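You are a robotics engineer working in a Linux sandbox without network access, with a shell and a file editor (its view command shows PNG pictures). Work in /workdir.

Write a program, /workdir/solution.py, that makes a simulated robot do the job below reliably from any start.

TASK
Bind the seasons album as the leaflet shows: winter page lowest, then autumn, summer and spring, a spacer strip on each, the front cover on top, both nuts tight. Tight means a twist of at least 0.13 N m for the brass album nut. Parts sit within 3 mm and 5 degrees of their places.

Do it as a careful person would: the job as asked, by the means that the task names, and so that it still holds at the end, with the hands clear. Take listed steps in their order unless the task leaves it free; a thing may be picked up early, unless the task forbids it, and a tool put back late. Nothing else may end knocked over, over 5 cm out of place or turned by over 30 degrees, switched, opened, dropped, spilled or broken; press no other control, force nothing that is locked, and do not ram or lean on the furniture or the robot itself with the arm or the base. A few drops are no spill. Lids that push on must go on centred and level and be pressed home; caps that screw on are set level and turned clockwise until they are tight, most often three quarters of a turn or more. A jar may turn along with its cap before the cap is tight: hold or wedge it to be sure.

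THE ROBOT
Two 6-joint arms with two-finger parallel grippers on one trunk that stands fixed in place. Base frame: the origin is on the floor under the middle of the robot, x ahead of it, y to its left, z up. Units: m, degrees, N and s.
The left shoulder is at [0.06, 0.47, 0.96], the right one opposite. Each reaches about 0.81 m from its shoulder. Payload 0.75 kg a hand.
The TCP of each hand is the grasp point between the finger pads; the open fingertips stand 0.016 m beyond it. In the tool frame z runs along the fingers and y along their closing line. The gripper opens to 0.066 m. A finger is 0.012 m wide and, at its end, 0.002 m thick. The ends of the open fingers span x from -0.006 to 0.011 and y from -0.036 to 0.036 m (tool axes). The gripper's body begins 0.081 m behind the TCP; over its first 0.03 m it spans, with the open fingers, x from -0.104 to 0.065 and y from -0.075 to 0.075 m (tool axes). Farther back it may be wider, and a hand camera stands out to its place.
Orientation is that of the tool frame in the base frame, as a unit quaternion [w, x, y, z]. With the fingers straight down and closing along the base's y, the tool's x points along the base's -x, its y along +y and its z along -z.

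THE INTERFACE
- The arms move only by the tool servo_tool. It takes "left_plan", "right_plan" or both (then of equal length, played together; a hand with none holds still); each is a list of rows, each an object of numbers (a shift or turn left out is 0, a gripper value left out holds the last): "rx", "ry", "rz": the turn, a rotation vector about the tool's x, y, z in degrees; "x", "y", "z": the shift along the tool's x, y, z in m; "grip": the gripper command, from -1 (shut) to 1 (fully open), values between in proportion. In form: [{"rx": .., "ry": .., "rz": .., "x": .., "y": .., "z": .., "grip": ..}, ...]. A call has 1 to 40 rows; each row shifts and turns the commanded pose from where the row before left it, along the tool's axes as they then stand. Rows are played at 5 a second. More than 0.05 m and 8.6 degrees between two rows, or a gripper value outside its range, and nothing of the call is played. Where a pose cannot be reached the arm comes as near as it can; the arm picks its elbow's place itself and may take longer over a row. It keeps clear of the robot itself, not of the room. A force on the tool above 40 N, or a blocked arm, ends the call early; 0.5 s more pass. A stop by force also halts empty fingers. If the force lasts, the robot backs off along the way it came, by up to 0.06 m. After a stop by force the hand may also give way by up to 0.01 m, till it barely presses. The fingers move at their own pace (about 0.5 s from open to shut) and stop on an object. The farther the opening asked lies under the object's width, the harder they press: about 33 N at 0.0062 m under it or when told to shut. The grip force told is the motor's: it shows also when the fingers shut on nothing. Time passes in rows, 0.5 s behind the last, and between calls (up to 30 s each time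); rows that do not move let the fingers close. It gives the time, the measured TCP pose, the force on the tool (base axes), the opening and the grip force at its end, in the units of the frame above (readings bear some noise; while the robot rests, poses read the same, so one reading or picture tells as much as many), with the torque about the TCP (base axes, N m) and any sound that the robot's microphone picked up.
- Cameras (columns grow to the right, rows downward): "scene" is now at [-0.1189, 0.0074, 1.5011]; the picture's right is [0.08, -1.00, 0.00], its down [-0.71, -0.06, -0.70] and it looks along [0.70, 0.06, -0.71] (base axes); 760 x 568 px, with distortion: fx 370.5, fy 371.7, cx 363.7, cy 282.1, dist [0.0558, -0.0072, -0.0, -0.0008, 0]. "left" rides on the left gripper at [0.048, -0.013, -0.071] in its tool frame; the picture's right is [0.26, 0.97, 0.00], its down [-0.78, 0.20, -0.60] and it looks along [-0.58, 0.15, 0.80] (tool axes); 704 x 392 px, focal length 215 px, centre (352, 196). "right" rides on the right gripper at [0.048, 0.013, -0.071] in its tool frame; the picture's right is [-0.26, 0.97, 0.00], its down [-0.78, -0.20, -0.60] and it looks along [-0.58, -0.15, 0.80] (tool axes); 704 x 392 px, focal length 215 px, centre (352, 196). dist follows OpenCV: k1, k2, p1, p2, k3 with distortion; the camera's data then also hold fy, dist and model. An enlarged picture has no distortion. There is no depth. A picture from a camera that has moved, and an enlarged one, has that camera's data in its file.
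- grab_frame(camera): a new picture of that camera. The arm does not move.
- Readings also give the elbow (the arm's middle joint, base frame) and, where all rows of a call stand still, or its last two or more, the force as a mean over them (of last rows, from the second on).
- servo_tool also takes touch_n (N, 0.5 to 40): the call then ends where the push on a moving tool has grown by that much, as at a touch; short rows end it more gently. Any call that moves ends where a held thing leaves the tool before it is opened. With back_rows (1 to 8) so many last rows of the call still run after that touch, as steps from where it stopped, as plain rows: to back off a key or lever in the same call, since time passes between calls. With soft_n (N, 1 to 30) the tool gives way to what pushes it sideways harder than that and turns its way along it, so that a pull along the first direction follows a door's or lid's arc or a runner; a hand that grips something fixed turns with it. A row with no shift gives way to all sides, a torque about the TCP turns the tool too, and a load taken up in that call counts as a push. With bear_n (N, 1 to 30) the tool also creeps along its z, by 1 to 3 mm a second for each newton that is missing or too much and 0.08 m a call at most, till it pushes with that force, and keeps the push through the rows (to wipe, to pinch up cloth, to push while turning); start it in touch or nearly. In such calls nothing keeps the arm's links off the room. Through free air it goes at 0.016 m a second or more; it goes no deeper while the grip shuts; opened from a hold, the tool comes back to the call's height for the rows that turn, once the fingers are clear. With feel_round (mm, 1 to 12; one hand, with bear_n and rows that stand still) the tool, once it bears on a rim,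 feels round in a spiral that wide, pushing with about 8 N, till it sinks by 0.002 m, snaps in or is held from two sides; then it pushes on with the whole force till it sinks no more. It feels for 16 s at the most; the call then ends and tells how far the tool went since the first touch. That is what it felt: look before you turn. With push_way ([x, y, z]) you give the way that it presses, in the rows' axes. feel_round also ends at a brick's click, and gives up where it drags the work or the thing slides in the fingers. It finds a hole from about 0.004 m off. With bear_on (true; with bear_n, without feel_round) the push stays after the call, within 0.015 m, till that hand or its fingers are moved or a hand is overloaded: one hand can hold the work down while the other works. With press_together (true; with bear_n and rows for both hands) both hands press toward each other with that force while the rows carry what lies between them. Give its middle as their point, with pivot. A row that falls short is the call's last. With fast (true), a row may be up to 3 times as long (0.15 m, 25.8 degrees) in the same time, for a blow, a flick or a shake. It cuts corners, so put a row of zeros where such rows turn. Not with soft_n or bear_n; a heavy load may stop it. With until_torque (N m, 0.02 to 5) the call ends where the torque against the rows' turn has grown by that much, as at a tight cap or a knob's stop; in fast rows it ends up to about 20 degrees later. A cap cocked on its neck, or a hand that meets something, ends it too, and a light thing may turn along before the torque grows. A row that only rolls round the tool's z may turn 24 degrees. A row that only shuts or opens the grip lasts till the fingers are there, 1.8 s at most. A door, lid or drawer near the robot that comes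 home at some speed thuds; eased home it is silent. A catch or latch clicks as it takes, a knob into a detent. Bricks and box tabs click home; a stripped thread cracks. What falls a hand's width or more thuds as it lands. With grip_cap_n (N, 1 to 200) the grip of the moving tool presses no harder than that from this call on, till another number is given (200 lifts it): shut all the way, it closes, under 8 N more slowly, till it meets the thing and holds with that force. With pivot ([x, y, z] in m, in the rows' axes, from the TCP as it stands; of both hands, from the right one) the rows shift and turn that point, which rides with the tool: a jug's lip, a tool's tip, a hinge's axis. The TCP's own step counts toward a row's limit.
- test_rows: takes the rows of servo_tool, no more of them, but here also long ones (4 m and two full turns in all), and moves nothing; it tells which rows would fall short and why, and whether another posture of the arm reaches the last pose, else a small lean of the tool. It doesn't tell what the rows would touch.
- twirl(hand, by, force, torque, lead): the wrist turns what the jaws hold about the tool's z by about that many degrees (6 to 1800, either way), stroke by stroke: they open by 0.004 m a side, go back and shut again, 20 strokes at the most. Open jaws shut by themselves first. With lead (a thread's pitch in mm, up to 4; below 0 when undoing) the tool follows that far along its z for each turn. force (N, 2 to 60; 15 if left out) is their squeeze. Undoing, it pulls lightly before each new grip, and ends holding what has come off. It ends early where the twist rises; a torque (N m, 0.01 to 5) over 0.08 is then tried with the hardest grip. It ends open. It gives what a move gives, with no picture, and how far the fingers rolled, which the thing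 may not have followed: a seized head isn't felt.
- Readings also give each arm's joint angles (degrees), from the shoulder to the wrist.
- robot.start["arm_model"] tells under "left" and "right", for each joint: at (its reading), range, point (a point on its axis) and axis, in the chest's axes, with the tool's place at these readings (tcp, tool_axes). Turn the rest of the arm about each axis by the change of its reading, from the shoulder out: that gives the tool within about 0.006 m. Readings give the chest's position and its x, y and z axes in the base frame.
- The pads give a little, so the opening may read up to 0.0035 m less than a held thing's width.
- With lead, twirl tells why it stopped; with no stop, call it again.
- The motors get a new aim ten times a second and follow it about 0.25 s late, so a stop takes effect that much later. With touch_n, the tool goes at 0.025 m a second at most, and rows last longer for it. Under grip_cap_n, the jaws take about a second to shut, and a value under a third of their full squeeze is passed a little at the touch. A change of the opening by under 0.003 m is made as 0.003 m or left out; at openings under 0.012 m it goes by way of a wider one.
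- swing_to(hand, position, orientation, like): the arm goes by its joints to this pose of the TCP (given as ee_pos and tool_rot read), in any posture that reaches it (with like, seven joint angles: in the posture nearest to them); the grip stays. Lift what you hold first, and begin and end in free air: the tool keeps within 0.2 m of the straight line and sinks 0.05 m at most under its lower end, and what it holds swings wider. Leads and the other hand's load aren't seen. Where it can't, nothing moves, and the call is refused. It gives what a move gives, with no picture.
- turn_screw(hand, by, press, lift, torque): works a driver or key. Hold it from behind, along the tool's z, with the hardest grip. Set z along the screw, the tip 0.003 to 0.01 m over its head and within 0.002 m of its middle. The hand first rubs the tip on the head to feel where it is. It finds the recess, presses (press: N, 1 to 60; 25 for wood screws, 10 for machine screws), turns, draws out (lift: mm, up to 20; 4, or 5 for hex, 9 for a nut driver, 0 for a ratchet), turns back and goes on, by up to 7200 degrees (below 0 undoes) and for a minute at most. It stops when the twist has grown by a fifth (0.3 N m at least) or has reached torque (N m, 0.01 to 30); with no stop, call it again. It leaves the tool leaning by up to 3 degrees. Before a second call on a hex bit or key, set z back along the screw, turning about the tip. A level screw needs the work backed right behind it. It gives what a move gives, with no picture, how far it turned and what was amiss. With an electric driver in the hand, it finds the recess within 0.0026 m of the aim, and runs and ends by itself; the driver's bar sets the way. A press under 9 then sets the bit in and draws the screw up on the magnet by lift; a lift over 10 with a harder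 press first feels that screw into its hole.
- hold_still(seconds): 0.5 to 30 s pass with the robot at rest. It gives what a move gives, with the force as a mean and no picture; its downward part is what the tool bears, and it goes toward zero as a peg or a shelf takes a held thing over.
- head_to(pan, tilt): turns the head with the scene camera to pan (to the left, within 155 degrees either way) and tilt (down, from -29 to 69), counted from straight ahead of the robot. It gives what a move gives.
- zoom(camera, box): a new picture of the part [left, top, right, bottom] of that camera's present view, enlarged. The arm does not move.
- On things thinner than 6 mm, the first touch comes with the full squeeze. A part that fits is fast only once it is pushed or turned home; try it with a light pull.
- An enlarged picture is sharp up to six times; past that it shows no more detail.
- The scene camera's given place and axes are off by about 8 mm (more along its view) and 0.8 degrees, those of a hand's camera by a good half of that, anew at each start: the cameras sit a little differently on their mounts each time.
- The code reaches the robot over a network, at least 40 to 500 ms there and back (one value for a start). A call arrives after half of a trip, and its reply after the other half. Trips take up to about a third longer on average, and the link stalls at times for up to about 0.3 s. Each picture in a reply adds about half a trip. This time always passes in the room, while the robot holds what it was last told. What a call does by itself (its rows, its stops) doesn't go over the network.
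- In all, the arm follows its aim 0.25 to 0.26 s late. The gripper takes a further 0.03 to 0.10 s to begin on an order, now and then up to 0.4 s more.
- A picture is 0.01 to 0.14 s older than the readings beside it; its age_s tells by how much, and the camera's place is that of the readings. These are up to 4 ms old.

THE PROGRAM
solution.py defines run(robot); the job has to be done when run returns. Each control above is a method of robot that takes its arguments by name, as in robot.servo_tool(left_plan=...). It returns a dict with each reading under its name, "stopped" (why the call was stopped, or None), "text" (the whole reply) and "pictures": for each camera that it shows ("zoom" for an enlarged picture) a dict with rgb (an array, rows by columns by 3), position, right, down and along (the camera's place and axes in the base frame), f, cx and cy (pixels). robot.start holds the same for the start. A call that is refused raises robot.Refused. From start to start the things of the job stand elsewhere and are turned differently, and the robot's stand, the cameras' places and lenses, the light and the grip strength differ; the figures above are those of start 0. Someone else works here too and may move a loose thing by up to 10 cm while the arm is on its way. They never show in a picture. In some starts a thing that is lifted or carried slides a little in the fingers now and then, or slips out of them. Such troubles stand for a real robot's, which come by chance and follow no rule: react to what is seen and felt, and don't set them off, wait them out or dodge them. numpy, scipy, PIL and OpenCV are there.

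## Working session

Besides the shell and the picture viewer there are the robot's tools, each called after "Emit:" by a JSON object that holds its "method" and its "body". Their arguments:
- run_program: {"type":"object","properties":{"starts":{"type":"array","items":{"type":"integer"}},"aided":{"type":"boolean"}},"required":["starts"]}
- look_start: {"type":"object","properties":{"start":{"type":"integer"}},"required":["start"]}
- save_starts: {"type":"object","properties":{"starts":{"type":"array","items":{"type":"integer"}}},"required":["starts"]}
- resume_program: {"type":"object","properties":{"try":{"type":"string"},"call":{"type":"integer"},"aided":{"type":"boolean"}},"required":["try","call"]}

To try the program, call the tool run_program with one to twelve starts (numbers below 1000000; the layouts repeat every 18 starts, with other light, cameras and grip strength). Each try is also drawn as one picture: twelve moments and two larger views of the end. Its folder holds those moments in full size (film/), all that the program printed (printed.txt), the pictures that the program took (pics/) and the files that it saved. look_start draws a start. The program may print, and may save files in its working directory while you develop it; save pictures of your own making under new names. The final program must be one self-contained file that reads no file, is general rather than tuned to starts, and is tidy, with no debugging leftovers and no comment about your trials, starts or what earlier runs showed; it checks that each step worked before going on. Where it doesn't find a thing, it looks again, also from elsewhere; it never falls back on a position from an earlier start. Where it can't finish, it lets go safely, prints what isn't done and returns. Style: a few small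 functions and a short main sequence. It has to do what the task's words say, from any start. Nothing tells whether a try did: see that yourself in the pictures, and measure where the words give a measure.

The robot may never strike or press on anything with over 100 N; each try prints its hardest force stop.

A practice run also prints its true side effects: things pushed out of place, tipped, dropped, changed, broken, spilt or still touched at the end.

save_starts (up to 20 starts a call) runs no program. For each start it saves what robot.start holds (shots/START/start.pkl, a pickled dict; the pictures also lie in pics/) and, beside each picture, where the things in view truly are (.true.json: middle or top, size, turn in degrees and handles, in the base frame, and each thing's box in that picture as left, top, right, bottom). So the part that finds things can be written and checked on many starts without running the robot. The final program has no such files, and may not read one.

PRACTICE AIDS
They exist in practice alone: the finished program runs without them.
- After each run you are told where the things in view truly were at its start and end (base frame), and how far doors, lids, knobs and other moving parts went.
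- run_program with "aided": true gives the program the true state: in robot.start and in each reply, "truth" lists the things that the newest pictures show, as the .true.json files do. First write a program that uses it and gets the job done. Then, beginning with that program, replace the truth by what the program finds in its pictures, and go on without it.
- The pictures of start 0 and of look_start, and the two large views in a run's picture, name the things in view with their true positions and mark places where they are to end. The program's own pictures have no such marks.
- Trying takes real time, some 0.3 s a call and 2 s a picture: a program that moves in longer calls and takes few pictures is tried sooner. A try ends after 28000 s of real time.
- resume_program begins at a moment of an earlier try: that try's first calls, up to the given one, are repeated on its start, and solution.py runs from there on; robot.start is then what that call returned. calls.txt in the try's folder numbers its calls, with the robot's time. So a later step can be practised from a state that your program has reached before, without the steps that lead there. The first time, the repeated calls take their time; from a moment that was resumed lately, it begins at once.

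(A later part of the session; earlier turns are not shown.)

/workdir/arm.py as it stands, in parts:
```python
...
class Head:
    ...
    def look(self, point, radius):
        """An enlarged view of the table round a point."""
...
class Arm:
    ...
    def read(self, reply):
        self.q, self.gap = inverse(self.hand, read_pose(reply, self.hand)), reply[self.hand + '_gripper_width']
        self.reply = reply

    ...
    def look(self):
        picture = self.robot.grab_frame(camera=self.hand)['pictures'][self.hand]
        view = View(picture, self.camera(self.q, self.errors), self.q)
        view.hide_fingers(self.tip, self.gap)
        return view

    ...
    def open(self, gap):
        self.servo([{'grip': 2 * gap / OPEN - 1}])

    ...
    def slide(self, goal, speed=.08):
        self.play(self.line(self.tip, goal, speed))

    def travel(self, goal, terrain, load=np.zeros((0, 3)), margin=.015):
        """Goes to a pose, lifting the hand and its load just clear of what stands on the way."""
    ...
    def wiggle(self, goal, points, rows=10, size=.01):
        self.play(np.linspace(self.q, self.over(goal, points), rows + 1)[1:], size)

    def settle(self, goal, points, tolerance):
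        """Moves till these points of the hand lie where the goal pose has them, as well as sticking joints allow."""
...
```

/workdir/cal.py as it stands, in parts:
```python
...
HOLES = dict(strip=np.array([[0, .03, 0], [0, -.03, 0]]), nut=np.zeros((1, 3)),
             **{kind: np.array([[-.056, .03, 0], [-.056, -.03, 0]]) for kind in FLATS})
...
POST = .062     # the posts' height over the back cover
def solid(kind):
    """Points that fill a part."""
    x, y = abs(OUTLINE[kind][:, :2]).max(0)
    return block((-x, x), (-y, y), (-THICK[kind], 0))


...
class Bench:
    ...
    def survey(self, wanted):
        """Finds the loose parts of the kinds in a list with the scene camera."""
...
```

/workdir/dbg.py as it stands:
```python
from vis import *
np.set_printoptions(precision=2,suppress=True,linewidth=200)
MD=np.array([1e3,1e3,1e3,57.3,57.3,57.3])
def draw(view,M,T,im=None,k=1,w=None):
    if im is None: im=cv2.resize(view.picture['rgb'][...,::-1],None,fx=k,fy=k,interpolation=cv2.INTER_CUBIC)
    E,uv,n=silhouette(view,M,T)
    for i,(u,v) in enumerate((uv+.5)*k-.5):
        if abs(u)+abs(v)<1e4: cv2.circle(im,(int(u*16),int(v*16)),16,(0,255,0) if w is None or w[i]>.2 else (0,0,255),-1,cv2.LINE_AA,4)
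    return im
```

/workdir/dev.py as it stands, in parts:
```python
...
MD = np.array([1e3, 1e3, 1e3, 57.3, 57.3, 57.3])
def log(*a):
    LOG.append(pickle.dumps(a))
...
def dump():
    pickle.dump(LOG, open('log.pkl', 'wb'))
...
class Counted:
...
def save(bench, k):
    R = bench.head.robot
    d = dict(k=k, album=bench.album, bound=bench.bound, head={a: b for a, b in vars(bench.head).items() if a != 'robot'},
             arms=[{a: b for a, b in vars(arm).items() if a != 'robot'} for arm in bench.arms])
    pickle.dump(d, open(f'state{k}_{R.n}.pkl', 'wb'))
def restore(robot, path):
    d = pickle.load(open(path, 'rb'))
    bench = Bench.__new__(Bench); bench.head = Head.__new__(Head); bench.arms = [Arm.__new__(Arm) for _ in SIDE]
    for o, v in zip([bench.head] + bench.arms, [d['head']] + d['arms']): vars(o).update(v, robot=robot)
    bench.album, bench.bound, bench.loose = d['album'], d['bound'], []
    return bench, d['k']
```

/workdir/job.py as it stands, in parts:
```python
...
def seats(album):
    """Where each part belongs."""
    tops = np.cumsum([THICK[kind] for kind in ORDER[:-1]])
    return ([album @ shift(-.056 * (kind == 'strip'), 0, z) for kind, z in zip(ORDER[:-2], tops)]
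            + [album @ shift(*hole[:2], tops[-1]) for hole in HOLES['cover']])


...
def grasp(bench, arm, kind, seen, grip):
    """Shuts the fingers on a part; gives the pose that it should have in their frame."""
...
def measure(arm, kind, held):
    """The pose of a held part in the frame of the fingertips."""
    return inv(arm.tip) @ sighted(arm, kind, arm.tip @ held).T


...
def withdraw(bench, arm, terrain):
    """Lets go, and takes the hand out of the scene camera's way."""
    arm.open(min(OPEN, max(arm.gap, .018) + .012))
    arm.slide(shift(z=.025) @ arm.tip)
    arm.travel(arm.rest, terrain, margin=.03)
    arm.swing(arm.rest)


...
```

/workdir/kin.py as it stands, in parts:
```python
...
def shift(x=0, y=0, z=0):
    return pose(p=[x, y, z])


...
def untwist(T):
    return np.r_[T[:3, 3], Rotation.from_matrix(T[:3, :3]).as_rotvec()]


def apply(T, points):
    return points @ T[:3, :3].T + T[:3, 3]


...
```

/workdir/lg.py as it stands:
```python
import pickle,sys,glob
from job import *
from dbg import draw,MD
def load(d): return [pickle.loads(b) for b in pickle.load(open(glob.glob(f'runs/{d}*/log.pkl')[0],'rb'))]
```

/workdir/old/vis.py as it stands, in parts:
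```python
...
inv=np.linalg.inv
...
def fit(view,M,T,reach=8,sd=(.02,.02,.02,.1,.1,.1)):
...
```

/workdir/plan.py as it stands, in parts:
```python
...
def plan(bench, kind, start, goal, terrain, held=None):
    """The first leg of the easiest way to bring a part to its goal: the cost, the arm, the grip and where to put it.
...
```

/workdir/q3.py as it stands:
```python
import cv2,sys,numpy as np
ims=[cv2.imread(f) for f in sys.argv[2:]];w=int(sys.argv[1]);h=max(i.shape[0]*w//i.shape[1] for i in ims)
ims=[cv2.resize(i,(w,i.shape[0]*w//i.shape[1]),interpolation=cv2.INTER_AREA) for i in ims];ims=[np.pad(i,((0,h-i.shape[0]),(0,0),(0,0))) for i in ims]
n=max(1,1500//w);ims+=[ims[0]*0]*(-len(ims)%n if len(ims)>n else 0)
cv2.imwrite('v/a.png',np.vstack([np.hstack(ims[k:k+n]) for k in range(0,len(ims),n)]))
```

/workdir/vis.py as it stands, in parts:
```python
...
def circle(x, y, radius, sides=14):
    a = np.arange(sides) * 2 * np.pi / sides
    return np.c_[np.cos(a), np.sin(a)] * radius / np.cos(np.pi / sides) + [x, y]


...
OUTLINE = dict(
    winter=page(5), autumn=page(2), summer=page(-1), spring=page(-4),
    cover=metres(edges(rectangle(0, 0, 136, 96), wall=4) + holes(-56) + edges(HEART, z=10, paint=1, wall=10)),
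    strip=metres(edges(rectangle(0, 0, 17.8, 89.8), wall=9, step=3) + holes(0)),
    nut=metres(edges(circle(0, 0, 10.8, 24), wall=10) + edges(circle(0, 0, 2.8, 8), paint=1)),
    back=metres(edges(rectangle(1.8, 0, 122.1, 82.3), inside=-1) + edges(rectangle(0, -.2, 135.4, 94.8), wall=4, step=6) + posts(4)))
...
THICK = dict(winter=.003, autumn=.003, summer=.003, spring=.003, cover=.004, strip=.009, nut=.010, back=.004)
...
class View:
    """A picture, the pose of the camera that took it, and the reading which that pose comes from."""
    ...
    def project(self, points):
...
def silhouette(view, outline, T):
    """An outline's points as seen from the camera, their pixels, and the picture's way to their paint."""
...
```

View /workdir/runs/015_start10/film.png

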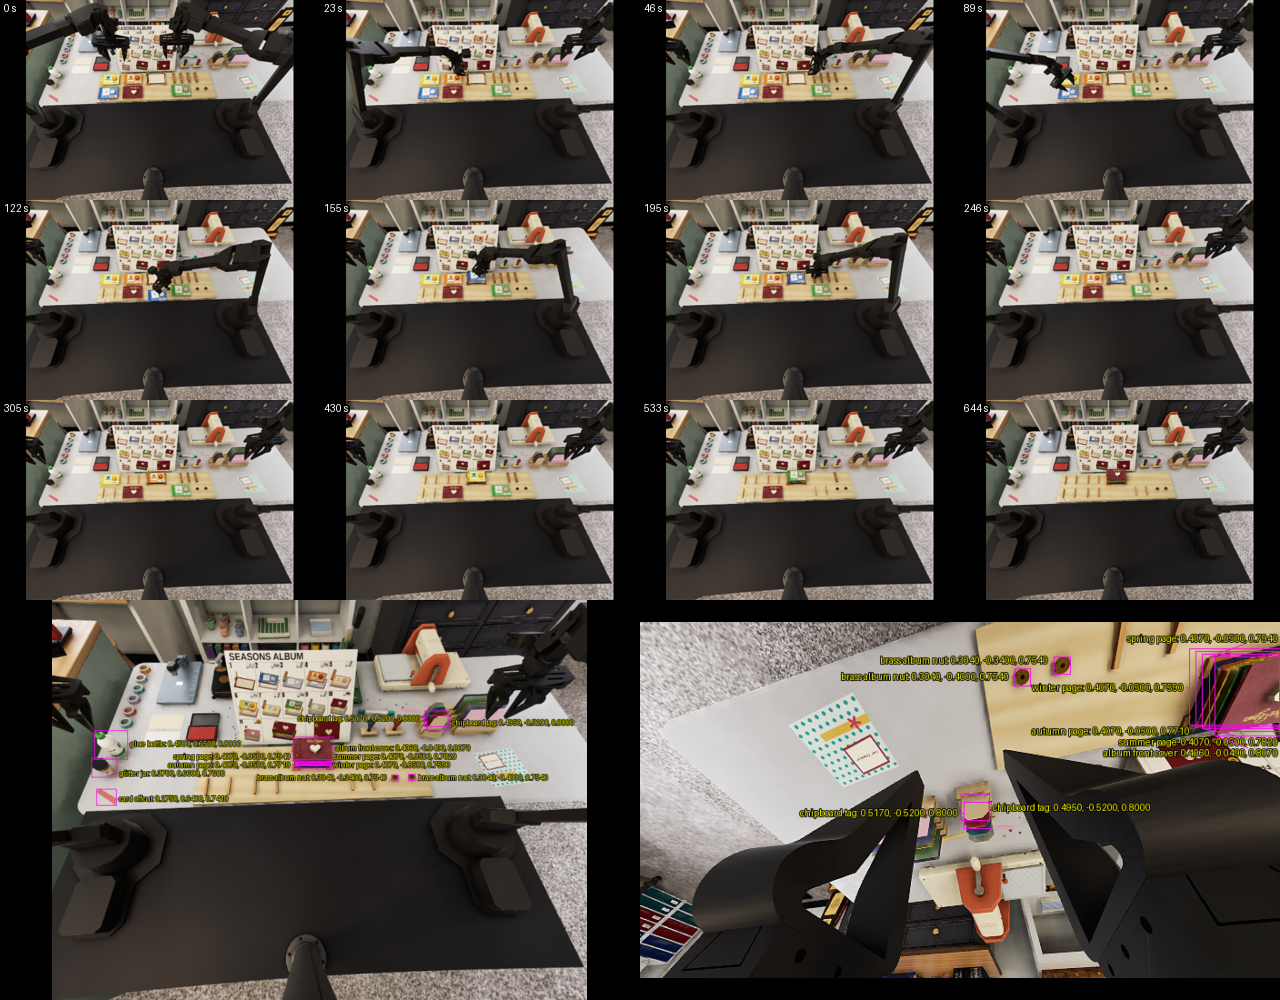

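```bash
cd /workdir && python3 q3.py 740 runs/015_start10/pics/447_zoom.png runs/015_start10/pics/414_zoom.png runs/015_start10/pics/442_right.png runs/015_start10/pics/413_zoom.png; cat runs/015_start10/printed.txt | tail
```

```text
Once more: the left arm was stopped: stopped in row 4 (left hand): the held thing left the tool; the commanded pose is now the measured one.
```

View /workdir/v/a.png

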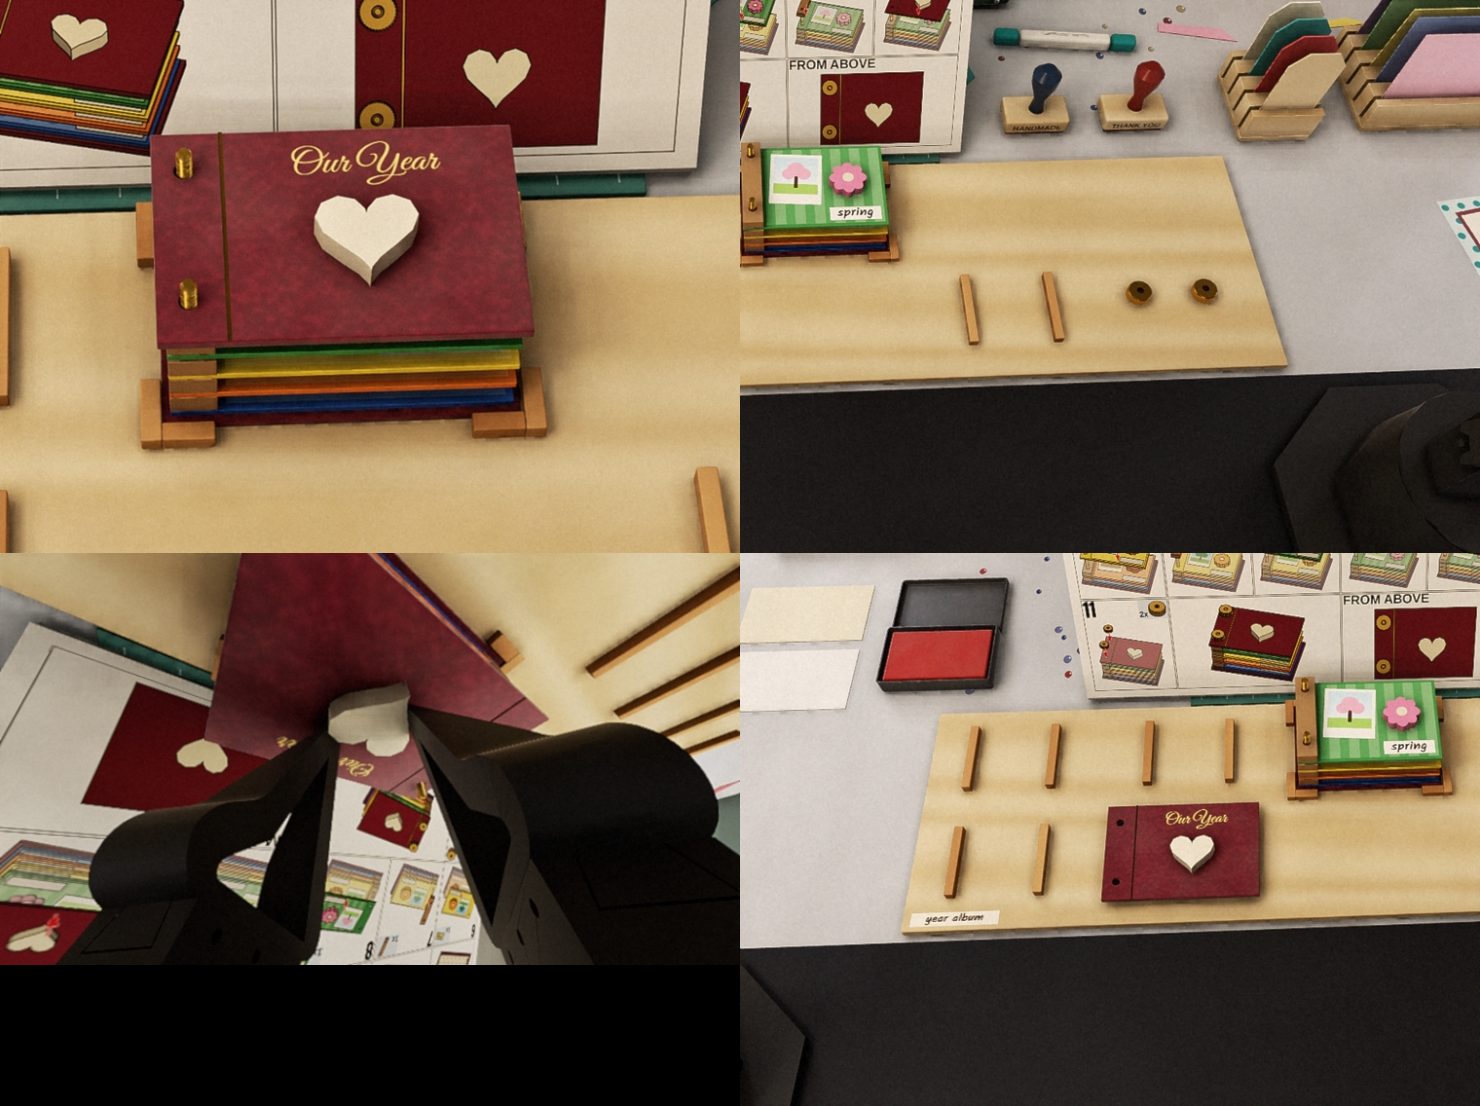

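```bash
cd /workdir && cat > exp.py <<'EOF'
def truth(reply, name='nut'):
    t = reply.get('truth')
    t = t['things'] if isinstance(t, dict) else t
    return [(x['centre'], x.get('yaw'), x.get('tilt'), x.get('foot_top_z')) for x in (t or []) if name in x['name']]

def run(robot):
    robot = Counted(robot)
    bench, k = restore(robot, '/workdir/runs/015_start10/state9_400.pkl')
    try:
        goal = seats(bench.album)[9]
        bench.survey(['nut', 'nut'])
        print([(k, f.T[:3, 3], f.match) for k, f in bench.loose], goal[:3, 3])
        kind = 'nut'
        choices = [(plan(bench, kind, fit.T, goal, bench.terrain(fit)), fit) for k, fit in bench.loose if k == kind]
        (cost, arm, grip, place, last), seen = min(choices, key=lambda c: c[0][0])
        print(cost, arm.hand, grip, last)
        terrain = bench.terrain(seen)
        held = grasp(bench, arm, kind, seen, grip)
        goal = place
        entry = bench.album[2, 3] + POST + THICK[kind] - goal[2, 3]
        arm.travel(shift(z=entry + .012) @ goal @ inv(held), terrain, apply(held, solid(kind)), .01)
        held = measure(arm, kind, held)
        arm.slide(shift(z=entry + .004) @ goal @ inv(held))
        arm.settle(shift(z=entry + .003) @ goal @ inv(held), apply(held, HOLES[kind]), .001)
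        held = measure(arm, kind, held)
        save(bench, 10)
        pickle.dump((held, goal, arm.hand), open('held.pkl', 'wb'))
        for h in (.008, .004, .001, -.002):
            arm.wiggle(shift(z=h) @ goal @ inv(held), apply(held, HOLES[kind]), 10)
            print(h, untwist(inv(goal) @ arm.tip @ held) * MD, arm.reply[arm.hand + '_wrist_force'], arm.reply['text'][-200:])
            print(truth(robot.grab_frame(camera=arm.hand)))
        save(bench, 11)
        bench.head.look(goal[:3, 3], .06)
        for _ in range(3):
            r = robot.twirl(hand=arm.hand, by=180, lead=1, force=20, torque=.15)
            print(r['text'])
            print(truth(robot.grab_frame(camera=arm.hand)))
    except Trouble as trouble:
        print(f'Not finished: {trouble}.')
    finally:
        dump()
EOF
./mk.sh kin.py dev.py vis.py arm.py cal.py plan.py job.py exp.py
```

```text
1017 solution.py
```

Emit:
{"method": "resume_program", "body": {"try": "015_start10", "call": 400, "aided": true}}

```text
start 10: the program ran to its end; ended at 653 s after 5 calls; force stops 0; side effects: none; picture: runs/016_start10/film.png
truly, at the start (base frame, m): winter page middle [0.294, 0.285, 0.763], turned -90.0 degrees; spacer strip middle [0.406, -0.185, 0.753], turned -90.0 degrees; autumn page middle [0.406, 0.12, 0.763], turned -90.0 degrees; spacer strip middle [0.406, -0.24, 0.753], turned -90.0 degrees; summer page middle [0.406, 0.285, 0.763], turned -90.0 degrees; spacer strip middle [0.406, -0.295, 0.753], turned -90.0 degrees; spring page middle [0.294, -0.22, 0.763], turned -90.0 degrees; spacer strip middle [0.406, -0.35, 0.753], turned -90.0 degrees; album front cover middle [0.294, 0.12, 0.764], turned -90.0 degrees; brass album nut middle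 [0.304, -0.34, 0.754], turned -90.0 degrees; brass album nut middle [0.304, -0.4, 0.754], turned -90.0 degrees; album board middle [0.346, -0.05, 0.748], turned -90.0 degrees; album back cover middle [0.406, -0.05, 0.782], turned -90.0 degrees; album leaflet middle [0.574, 0.01, 0.876], turned -90.0 degrees; word stamp middle [0.52, -0.28, 0.777], turned -90.0 degrees; craft mat middle [0.57, -0.03, 0.741], turned -90.0 degrees
truly, at the end (base frame, m): winter page middle [0.407, -0.05, 0.759], turned -90.0 degrees; spacer strip middle [0.407, 0.006, 0.76], turned -90.0 degrees; autumn page middle [0.407, -0.05, 0.771], turned -90.0 degrees; spacer strip middle [0.406, 0.006, 0.772], turned -90.0 degrees; summer page middle [0.407, -0.05, 0.782], turned -90.0 degrees; spacer strip middle [0.406, 0.006, 0.784], turned -90.0 degrees; spring page middle [0.407, -0.05, 0.794], turned -90.0 degrees; spacer strip middle [0.407, 0.006, 0.796], turned -90.0 degrees; album front cover middle [0.406, -0.049, 0.807], turned -90.0 degrees; brass album nut middle [0.37, -0.413, 0.754], turned -88.0 degrees; brass album nut middle [0.304, -0.4, 0.754], turned -90.0 degrees; word stamp middle [0.52, -0.38, 0.777], turned -90.0 degrees; word stamp middle [0.52, -0.28, 0.777], turned -90.0 degrees; chipboard tag middle [0.495, -0.52, 0.8], turned -90.0 degrees; chipboard tag middle [0.517, -0.52, 0.8], turned -90.0 degrees; tag rack middle [0.53, -0.52, 0.759], turned -90.0 degrees
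[('nut', array([ 0.3 , -0.34,  0.76]), np.float64(0.5655147083675611)), ('nut', array([ 0.3 , -0.4 ,  0.76]), np.float64(0.5304655275542979))] [0.44 0.   0.81]
2.03914220773783 right [[ 0.81 -0.5  -0.3  -0.  ]
 [-0.47 -0.87  0.17  0.  ]
 [-0.34  0.   -0.94 -0.01]
 [ 0.    0.    0.    1.  ]] True
Not finished: the nut is not where it should be.
```

```bash
cd /workdir && python3 - <<'EOF'
s=open('exp.py').read()
a=s.index("        bench.survey(['nut', 'nut'])"); b=s.index("        goal = place")
body=s[a:b]
body=''.join('    '+l+'\n' for l in body.splitlines())
body=body.replace("            held = grasp(bench, arm, kind, seen, grip)\n","""            try:
                held = grasp(bench, arm, kind, seen, grip)
                break
            except Trouble as t:
                print(t); withdraw(bench, arm, terrain)
""")
s=s[:a]+"        for _ in range(3):\n"+body+s[b:]
open('exp.py','w').write(s)
EOF
./mk.sh kin.py dev.py vis.py arm.py cal.py plan.py job.py exp.py
```

```text
1022 solution.py
```

Emit:
{"method": "resume_program", "body": {"try": "015_start10", "call": 400, "aided": true}}

```text
start 10: the program ran to its end; ended at 755 s after 46 calls; force stops 0; side effects: album front is still touched; picture: runs/017_start10/film.png
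truly, at the start (base frame, m): winter page middle [0.294, 0.285, 0.763], turned -90.0 degrees; spacer strip middle [0.406, -0.185, 0.753], turned -90.0 degrees; autumn page middle [0.406, 0.12, 0.763], turned -90.0 degrees; spacer strip middle [0.406, -0.24, 0.753], turned -90.0 degrees; summer page middle [0.406, 0.285, 0.763], turned -90.0 degrees; spacer strip middle [0.406, -0.295, 0.753], turned -90.0 degrees; spring page middle [0.294, -0.22, 0.763], turned -90.0 degrees; spacer strip middle [0.406, -0.35, 0.753], turned -90.0 degrees; album front cover middle [0.294, 0.12, 0.764], turned -90.0 degrees; brass album nut middle [0.304, -0.34, 0.754], turned -90.0 degrees; brass album nut middle [0.304, -0.4, 0.754], turned -90.0 degrees; album board middle [0.346, -0.05, 0.748], turned -90.0 degrees; album back cover middle [0.406, -0.05, 0.782], turned -90.0 degrees; album leaflet middle [0.574, 0.01, 0.876], turned -90.0 degrees; word stamp middle [0.52, -0.28, 0.777], turned -90.0 degrees; craft mat middle [0.57, -0.03, 0.741], turned -90.0 degrees
truly, at the end (base frame, m): winter page middle [0.407, -0.051, 0.759], turned -90.0 degrees; spacer strip middle [0.407, 0.005, 0.76], turned -90.0 degrees; autumn page middle [0.407, -0.051, 0.771], turned -90.0 degrees; spacer strip middle [0.406, 0.005, 0.772], turned -90.0 degrees; summer page middle [0.406, -0.051, 0.782], turned -90.0 degrees; spacer strip middle [0.406, 0.005, 0.784], turned -90.0 degrees; spring page middle [0.407, -0.051, 0.794], turned -90.0 degrees; spacer strip middle [0.407, 0.005, 0.796], turned -90.0 degrees; album front cover middle [0.406, -0.051, 0.807], turned -90.0 degrees; brass album nut middle [0.432, -0.007, 0.815], turned -10.0 degrees; brass album nut middle [0.304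, -0.4, 0.754], turned -90.0 degrees; album back cover middle [0.406, -0.05, 0.782], turned -90.0 degrees; album leaflet middle [0.574, 0.01, 0.876], turned -90.0 degrees; album board middle [0.346, -0.05, 0.748], turned -90.0 degrees; craft mat middle [0.57, -0.03, 0.741], turned -90.0 degrees; word stamp middle [0.52, -0.28, 0.777], turned -90.0 degrees
orque: [0.12, 0.02, 0.04]
right_gripper_width: 0.0
right_gripper_force: 16.9
right_joint angles: [54.0, 50.1, 0.0, 59.2, -6.5, 51.8, 175.1]
right_elbow: [0.218, -0.2532, 1.107]
chest position: [0.0, 0.0001, 0.9598]
chest axes: [[1.0, 0.0, 0.0], [0.0, 1.0, 0.0], [0.0, 0.0, 1.0]]
head pan, tilt: [-2.5, 62.5]
fingers rolled: 130.0
strokes: 2
stopped: the grip shut on nothing
[([0.432, -0.007, 0.815], -10.0, 90, [0.803, 0.828]), ([0.304, -0.4, 0.754], -90.0, 0, [0.749, 0.759])]
t: 752.9
left_ee_pos: [0.2948, 0.4987, 1.0436]
left_tool_rot: [-0.015, -0.031, 0.999, -0.009]
left_wrist_force: [-0.4, 0.3, -0.6]
left_mean force: [-0.04, -0.16, -0.06]
left_ft_torque: [0.03, -0.01, 0.03]
left_gripper_width: 0.0427
left_gripper_force: 0.1
left_joint angles: [-7.7, -21.9, 0.0, 115.2, 0.8, 88.5, -4.3]
left_elbow: [0.0042, 0.4619, 1.261]
right_ee_pos: [0.4371, 0.0183, 0.8198]
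right_tool_rot: [-0.022, 0.845, 0.508, 0.169]
right_wrist_force: [-3.6, -6.4, 1.1]
right_mean force: [-4.02, -5.74, 1.48]
right_ft_torque: [0.12, 0.01, 0.01]
right_gripper_width: 0.0
right_gripper_force: 16.3
right_joint angles: [54.0, 50.1, 0.0, 59.1, -6.5, 51.8, 175.1]
right_elbow: [0.218, -0.2532, 1.107]
chest position: [0.0, 0.0001, 0.9598]
chest axes: [[1.0, 0.0, 0.0], [0.0, 1.0, 0.0], [0.0, 0.0, 1.0]]
head pan, tilt: [-2.5, 62.5]
fingers rolled: 0.0
strokes: 0
stopped: the jaws are shut, and hold nothing
[([0.432, -0.007, 0.815], -10.0, 90, [0.803, 0.828]), ([0.304, -0.4, 0.754], -90.0, 0, [0.749, 0.759])]
t: 755.2
left_ee_pos: [0.2948, 0.4987, 1.0436]
left_tool_rot: [-0.015, -0.031, 0.999, -0.009]
left_wrist_force: [0.0, -0.1, 0.4]
left_mean force: [-0.23, -0.02, 0.05]
left_ft_torque: [0.01, 0.03, 0.0]
left_gripper_width: 0.0427
left_gripper_force: 0.1
left_joint angles: [-7.7, -21.9, 0.0, 115.2, 0.8, 88.5, -4.3]
left_elbow: [0.0042, 0.4619, 1.261]
right_ee_pos: [0.4371, 0.0184, 0.8197]
right_tool_rot: [-0.022, 0.845, 0.508, 0.169]
right_wrist_force: [-4.2, -4.8, 0.8]
right_mean force: [-3.34, -5.16, 1.2]
right_ft_torque: [0.06, 0.01, 0.03]
right_gripper_width: 0.0
right_gripper_force: 16.3
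right_joint angles: [54.0, 50.1, 0.0, 59.1, -6.5, 51.9, 175.1]
right_elbow: [0.218, -0.2532, 1.107]
chest position: [0.0, 0.0001, 0.9598]
chest axes: [[1.0, 0.0, 0.0], [0.0, 1.0, 0.0], [0.0, 0.0, 1.0]]
head pan, tilt: [-2.5, 62.5]
fingers rolled: 0.0
strokes: 0
stopped: the jaws are shut, and hold nothing
[([0.432, -0.007, 0.815], -10.0, 90, [0.803, 0.828]), ([0.304, -0.4, 0.754], -90.0, 0, [0.749, 0.759])]
```

```bash
cd /workdir && grep -v '^left_\|^chest\|^head\|elbow' runs/017_start10/printed.txt | cut -c1-260 | head -50; cat runs/017_start10/say.txt; ls runs/017_start10 runs/017_start10/pics | grep -v json | tail -32 | tr '\n' ' '
```

```text
[('nut', array([ 0.3 , -0.34,  0.76]), np.float64(0.5654151454408709)), ('nut', array([ 0.3 , -0.4 ,  0.76]), np.float64(0.5301808787931029))] [0.44 0.   0.81]
2.0423753586794837 right [[ 0.47 -0.87 -0.17 -0.  ]
 [-0.81 -0.5   0.3   0.  ]
 [-0.34  0.   -0.94 -0.01]
 [ 0.    0.    0.    1.  ]] True
the nut is not where it should be
[('nut', array([ 0.3 , -0.4 ,  0.76]), np.float64(0.5291406577456788)), ('nut', array([ 0.37, -0.42,  0.76]), np.float64(0.5133460528035231))] [0.44 0.   0.81]
1.919441878934602 right [[ 0.66 -0.71 -0.24 -0.  ]
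 [-0.66 -0.71  0.24  0.  ]
 [-0.34  0.   -0.94 -0.01]
 [ 0.    0.    0.    1.  ]] True
0.008 [ 0.08  0.17  8.38 -0.16  0.05  0.08] [-8.8, -11.3, 0.8] 289]
right joints allow a turn about the tool's z of: [150.0, -190.0]
[([0.43, 0.003, 0.823], 175.0, 1, [0.817, 0.828]), ([0.304, -0.4, 0.754], -90.0, 0, [0.749, 0.759])]
0.004 [-0.32  1.75  5.22  0.05  0.49  0.01] [2.5, 4.1, 7.3] joints allow a turn about the tool's z of: [150.0, -190.0]
[([0.432, 0.003, 0.82], 174.0, 1, [0.815, 0.825]), ([0.304, -0.4, 0.754], -90.0, 0, [0.749, 0.759])]
0.001 [ 0.38  2.28  5.22  0.16  0.17 -0.05] [-2.4, -5.3, 5.6] joints allow a turn about the tool's z of: [150.0, -190.0]
[([0.432, 0.002, 0.82], 174.0, 1, [0.815, 0.825]), ([0.304, -0.4, 0.754], -90.0, 0, [0.749, 0.759])]
-0.002 [-2.42  2.57  4.99  0.76  0.58  0.09] [3.7, 3.4, 9.5] ts allow a turn about the tool's z of: [150.0, -190.0]
[([0.432, 0.005, 0.82], 174.0, 0, [0.815, 0.825]), ([0.304, -0.4, 0.754], -90.0, 0, [0.749, 0.759])]
t: 750.6
right_ee_pos: [0.4371, 0.0182, 0.8198]
right_tool_rot: [-0.022, 0.845, 0.508, 0.169]
right_wrist_force: [-4.9, -5.8, 1.7]
right_mean force: [-4.4, -6.66, 1.45]
right_ft_torque: [0.12, 0.02, 0.04]
right_gripper_width: 0.0
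right_gripper_force: 16.9
right_joint angles: [54.0, 50.1, 0.0, 59.2, -6.5, 51.8, 175.1]
fingers rolled: 130.0
strokes: 2
stopped: the grip shut on nothing
[([0.432, -0.007, 0.815], -10.0, 90, [0.803, 0.828]), ([0.304, -0.4, 0.754], -90.0, 0, [0.749, 0.759])]
t: 752.9
right_ee_pos: [0.4371, 0.0183, 0.8198]
right_tool_rot: [-0.022, 0.845, 0.508, 0.169]
right_wrist_force: [-3.6, -6.4, 1.1]
right_mean force: [-4.02, -5.74, 1.48]
right_ft_torque: [0.12, 0.01, 0.01]
right_gripper_width: 0.0
right_gripper_force: 16.3
right_joint angles: [54.0, 50.1, 0.0, 59.1, -6.5, 51.8, 175.1]
fingers rolled: 0.0
strokes: 0
stopped: the jaws are shut, and hold nothing
[([0.432, -0.007, 0.815], -10.0, 90, [0.803, 0.828]), ([0.304, -0.4, 0.754], -90.0, 0, [0.749, 0.759])]
t: 755.2
right_ee_pos: [0.4371, 0.0184, 0.8197]
right_tool_rot: [-0.022, 0.845, 0.508, 0.169]
right_wrist_force: [-4.2, -4.8, 0.8]
 651s #5 r sight nut 0.02 1.00 [ 0.65 -0.39 -0.16 -0.14 -0.06 10.  ]
 666s #14 r sight nut 0.66 1.00 [-2.72  2.78 -3.93 -0.53 -0.28  0.  ]
 675s #19 r at grasp [0.74 0.11 0.72 0.25 0.   0.44]
 676s #20 r gap 0.0206 20.8
 677s #22 r sight nut 0.53 0.69 [-2.59  5.1  -3.79 -0.54 -0.27 10.  ]
 684s #24 r sight nut 0.63 0.69 [-0.43  0.91 -1.07  0.75  0.51 -0.  ]
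 693s #31 r sight nut 0.56 0.69 [ 0.11 -0.28  0.13  0.52  0.34  0.  ]
runs/017_start10: calls.txt film film.png held.pkl log.pkl pics printed.txt say.txt solution.py state10_31.pkl state11_39.pkl  runs/017_start10/pics: 449_zoom.png 450_zoom.png 451_zoom.png 454_right.png 459_zoom.png 460_zoom.png 463_right.png 471_right.png 474_right.png 481_right.png 483_right.png 485_right.png 487_right.png 489_right.png 490_zoom.png 493_right.png 495_right.png 497_right.png 
```

```bash
cd /workdir && cat > n1.py <<'EOF'
from lg import *
L=[e for e in load(sys.argv[1]) if e[0]=='sight']
ims=[]
for e in L[int(sys.argv[2]):]:
    _,kind,pic,VT,tip,gap,T,FT,m=e
    v=View(pic,VT);K=5
    im=cv2.resize(pic['rgb'][...,::-1],None,fx=K,fy=K,interpolation=cv2.INTER_CUBIC);raw=im.copy()
    im=draw(v,OUTLINE[kind],FT,im,K)
    for u,w in (silhouette(v,OUTLINE[kind],T)[1]+.5)*K-.5: cv2.circle(im,(int(u),int(w)),1,(255,0,255),-1)
    c=((v.project(FT[:3,3])+.5)*K).astype(int);h=245
    ims.append(np.pad(im,((h,h),(h,h),(0,0)))[c[1]:c[1]+2*h,c[0]:c[0]+2*h])
ims+=[ims[0]*0]*(-len(ims)%3)
cv2.imwrite('v/a.png',np.vstack([np.hstack(ims[k:k+3]) for k in range(0,len(ims),3)]))
EOF
python3 n1.py 017 1
```

```text
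(no output)
```

View /workdir/v/a.png

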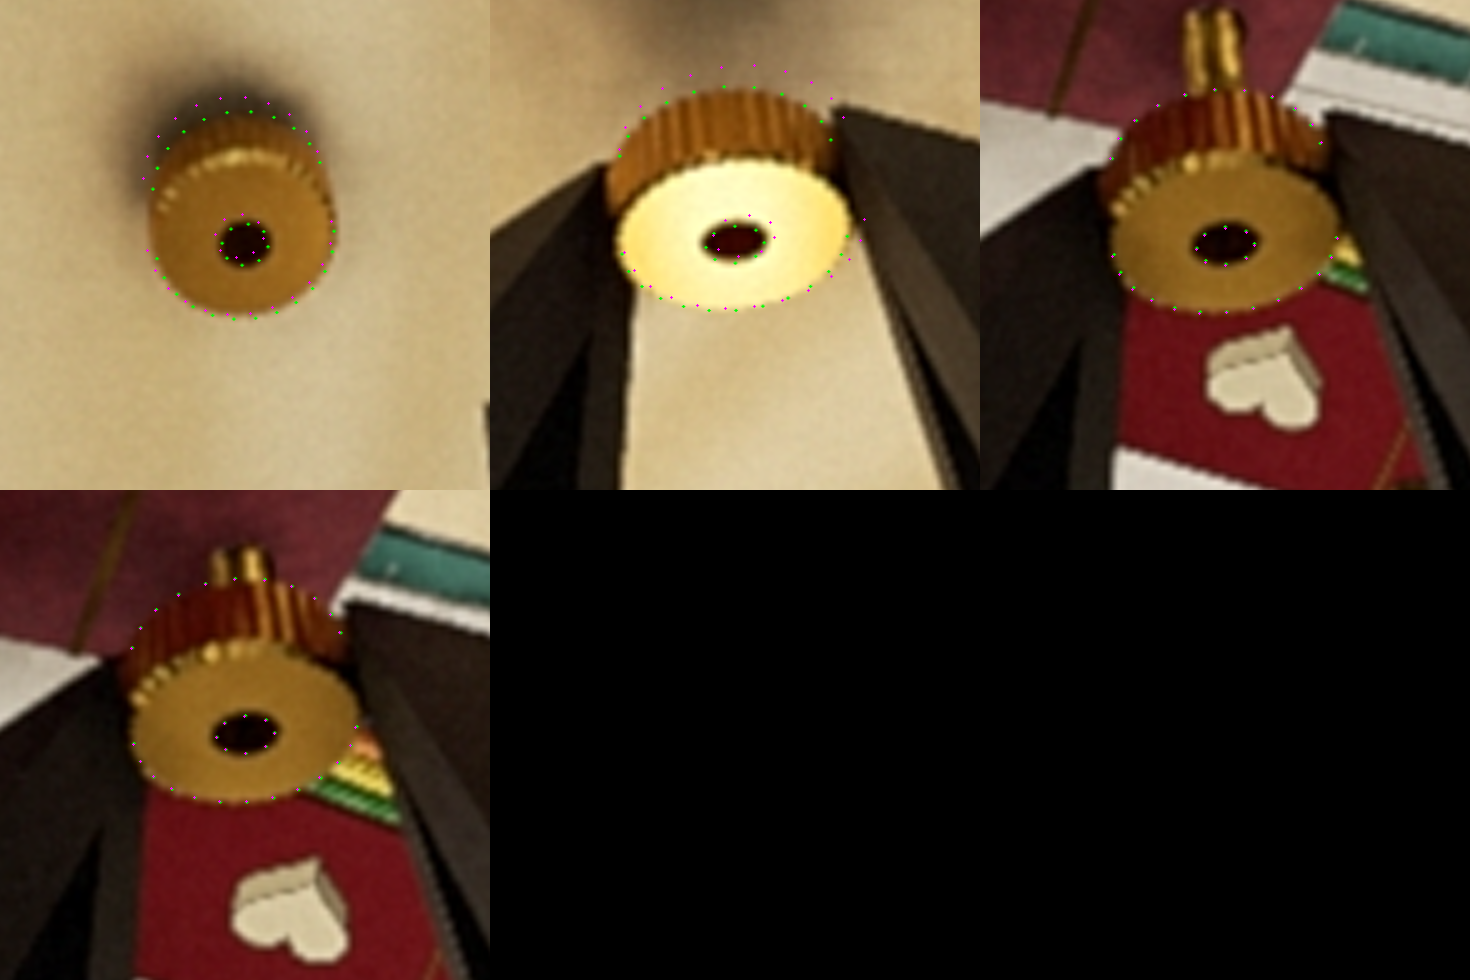

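```bash
cd /workdir && cat > exp.py <<'EOF'
def truth(reply, name='nut'):
    t = reply.get('truth')
    t = t['things'] if isinstance(t, dict) else t
    return [(x['centre'], x.get('yaw'), x.get('tilt')) for x in (t or []) if name in x['name']][:1]

def zoom(arm, point, half=50):
    v = arm.look()
    c = v.project(point)
    r = arm.robot.zoom(camera=arm.hand, box=[float(c[0] - half * 704 / 392), float(c[1] - half), float(c[0] + half * 704 / 392), float(c[1] + half)])
    p = r['pictures']['zoom']
    log('zoom', p, v.picture, v.T, arm.tip, arm.gap)
    print(truth(r), {k: p[k] for k in p if k != 'rgb'}, {k: v.picture[k] for k in p if k != 'rgb'}, p['rgb'].shape)

def run(robot):
    robot = Counted(robot)
    bench, k = restore(robot, '/workdir/runs/017_start10/state10_31.pkl')
    held, goal, hand = pickle.load(open('/workdir/runs/017_start10/held.pkl', 'rb'))
    arm = bench.arms[1]
    try:
        zoom(arm, (arm.tip @ held)[:3, 3])
        held = inv(arm.tip) @ shift(-.0055, -.003, .0045) @ arm.tip @ held
        print('held', held)
        arm.slide(shift(z=.022) @ goal @ inv(held))
        arm.settle(shift(z=.02) @ goal @ inv(held), apply(held, HOLES['nut']), .0005)
        zoom(arm, (arm.tip @ held)[:3, 3])
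        for h in (.014, .012, .009, .006, .003, .0):
            arm.wiggle(shift(z=h) @ goal @ inv(held), apply(held, HOLES['nut']), 10)
            print(h, untwist(inv(goal) @ arm.tip @ held) * MD, arm.reply[arm.hand + '_wrist_force'], truth(robot.grab_frame(camera=arm.hand)))
        zoom(arm, (arm.tip @ held)[:3, 3])
        save(bench, 11)
        pickle.dump((held, goal, arm.hand), open('held.pkl', 'wb'))
        bench.head.look(goal[:3, 3], .06)
    except Trouble as trouble:
        print(f'Not finished: {trouble}.')
    finally:
        dump()
EOF
./mk.sh kin.py dev.py vis.py arm.py cal.py plan.py job.py exp.py
```

```text
1012 solution.py
```

Emit:
{"method": "resume_program", "body": {"try": "017_start10", "call": 431, "aided": true}}

```text
start 10: the program ran to its end; ended at 723 s after 26 calls; force stops 0; side effects: album nut0 is still touched; picture: runs/018_start10/film.png
truly, at the start (base frame, m): winter page middle [0.294, 0.285, 0.763], turned -90.0 degrees; spacer strip middle [0.406, -0.185, 0.753], turned -90.0 degrees; autumn page middle [0.406, 0.12, 0.763], turned -90.0 degrees; spacer strip middle [0.406, -0.24, 0.753], turned -90.0 degrees; summer page middle [0.406, 0.285, 0.763], turned -90.0 degrees; spacer strip middle [0.406, -0.295, 0.753], turned -90.0 degrees; spring page middle [0.294, -0.22, 0.763], turned -90.0 degrees; spacer strip middle [0.406, -0.35, 0.753], turned -90.0 degrees; album front cover middle [0.294, 0.12, 0.764], turned -90.0 degrees; brass album nut middle [0.304, -0.34, 0.754], turned -90.0 degrees; brass album nut middle [0.304, -0.4, 0.754], turned -90.0 degrees; album board middle [0.346, -0.05, 0.748], turned -90.0 degrees; album back cover middle [0.406, -0.05, 0.782], turned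 -90.0 degrees; album leaflet middle [0.574, 0.01, 0.876], turned -90.0 degrees; word stamp middle [0.52, -0.28, 0.777], turned -90.0 degrees; craft mat middle [0.57, -0.03, 0.741], turned -90.0 degrees
truly, at the end (base frame, m): winter page middle [0.407, -0.05, 0.759], turned -90.0 degrees; spacer strip middle [0.407, 0.006, 0.76], turned -90.0 degrees; autumn page middle [0.407, -0.05, 0.771], turned -90.0 degrees; spacer strip middle [0.406, 0.006, 0.772], turned -90.0 degrees; summer page middle [0.407, -0.05, 0.783], turned -90.0 degrees; spacer strip middle [0.406, 0.006, 0.784], turned -90.0 degrees; spring page middle [0.407, -0.049, 0.794], turned -90.0 degrees; spacer strip middle [0.407, 0.007, 0.796], turned -90.0 degrees; album front cover middle [0.406, -0.049, 0.807], turned -90.0 degrees; brass album nut middle [0.436, 0.007, 0.816], turned 173.0 degrees; brass album nut middle [0.304, -0.4, 0.754], turned -90.0 degrees; album back cover middle [0.406, -0.049, 0.782], turned -90.0 degrees; album leaflet middle [0.574, 0.01, 0.876], turned -90.0 degrees; album board middle [0.346, -0.05, 0.748], turned -90.0 degrees; craft mat middle [0.57, -0.03, 0.741], turned -90.0 degrees; word stamp middle [0.52, -0.28, 0.777], turned -90.0 degrees
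[([0.43, 0.002, 0.828], 174.0, 0)] {'position': array([ 0.36, -0.03,  0.89]), 'right': array([-0.38,  0.92,  0.08]), 'down': array([0.53, 0.15, 0.84]), 'along': array([ 0.76,  0.36, -0.54]), 'f': 843.7, 'cx': 345.3, 'cy': 283.4, 'age_s': 0.049} {'position': array([ 0.36, -0.03,  0.89]), 'right': array([-0.38,  0.92,  0.08]), 'down': array([0.53, 0.15, 0.84]), 'along': array([ 0.76,  0.36, -0.54]), 'f': 215.2, 'cx': 352.0, 'cy': 196.0, 'age_s': 0.026} (392, 704, 3)
held [[ 0.55 -0.77 -0.33 -0.  ]
 [-0.81 -0.58 -0.   -0.  ]
 [-0.19  0.27 -0.94 -0.01]
 [ 0.    0.    0.    1.  ]]
[([0.434, 0.004, 0.826], 175.0, 2)] {'position': array([ 0.37, -0.02,  0.89]), 'right': array([-0.38,  0.92,  0.08]), 'down': array([0.55, 0.16, 0.82]), 'along': array([ 0.74,  0.36, -0.56]), 'f': 843.7, 'cx': 348.9, 'cy': 287.3, 'age_s': 0.046} {'position': array([ 0.37, -0.02,  0.89]), 'right': array([-0.38,  0.92,  0.08]), 'down': array([0.55, 0.16, 0.82]), 'along': array([ 0.74,  0.36, -0.56]), 'f': 215.2, 'cx': 352.0, 'cy': 196.0, 'age_s': 0.023} (392, 704, 3)
0.014 [ 1.42 -1.02 12.17 -0.12 -0.5  -0.14] [-7.1, -11.2, 0.7] [([0.434, 0.004, 0.822], 174.0, 2)]
0.012 [ 0.47 -0.67 10.77  0.05 -0.23  0.02] [-3.3, -5.2, 1.7] [([0.434, 0.005, 0.821], 174.0, 1)]
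0.009 [-1.11  0.21 10.16  0.4   0.2   0.3 ] [-2.3, -3.2, 1.9] [([0.436, 0.007, 0.82], 175.0, 1)]
0.006 [-0.44  0.17  5.57  0.19 -0.23  0.26] [-4.7, -7.5, 2.4] [([0.436, 0.006, 0.816], 175.0, 0)]
0.003 [-0.84  0.69  5.48  0.27 -0.16  0.01] [2.7, 2.4, 5.4] [([0.436, 0.007, 0.816], 174.0, 0)]
0.0 [-1.16  1.16  5.17  0.55  0.08 -0.21] [1.1, 2.6, 9.5] [([0.436, 0.007, 0.816], 173.0, 0)]
[([0.436, 0.007, 0.816], 173.0, 0)] {'position': array([ 0.37, -0.02,  0.88]), 'right': array([-0.38,  0.92,  0.07]), 'down': array([0.53, 0.15, 0.83]), 'along': array([ 0.76,  0.36, -0.55]), 'f': 843.7, 'cx': 348.9, 'cy': 287.3, 'age_s': 0.045} {'position': array([ 0.37, -0.02,  0.88]), 'right': array([-0.38,  0.92,  0.07]), 'down': array([0.53, 0.15, 0.83]), 'along': array([ 0.76,  0.36, -0.55]), 'f': 215.2, 'cx': 352.0, 'cy': 196.0, 'age_s': 0.032} (392, 704, 3)
```

```bash
cd /workdir && ls runs/018_start10 runs/018_start10/pics/*zoom.png | tr '\n' ' '; python3 q3.py 740 runs/018_start10/pics/*zoom.png
```

```text
runs/018_start10/pics/484_zoom.png runs/018_start10/pics/493_zoom.png runs/018_start10/pics/508_zoom.png runs/018_start10/pics/509_zoom.png  runs/018_start10: calls.txt film film.png held.pkl log.pkl pics printed.txt say.txt solution.py state11_25.pkl 
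```

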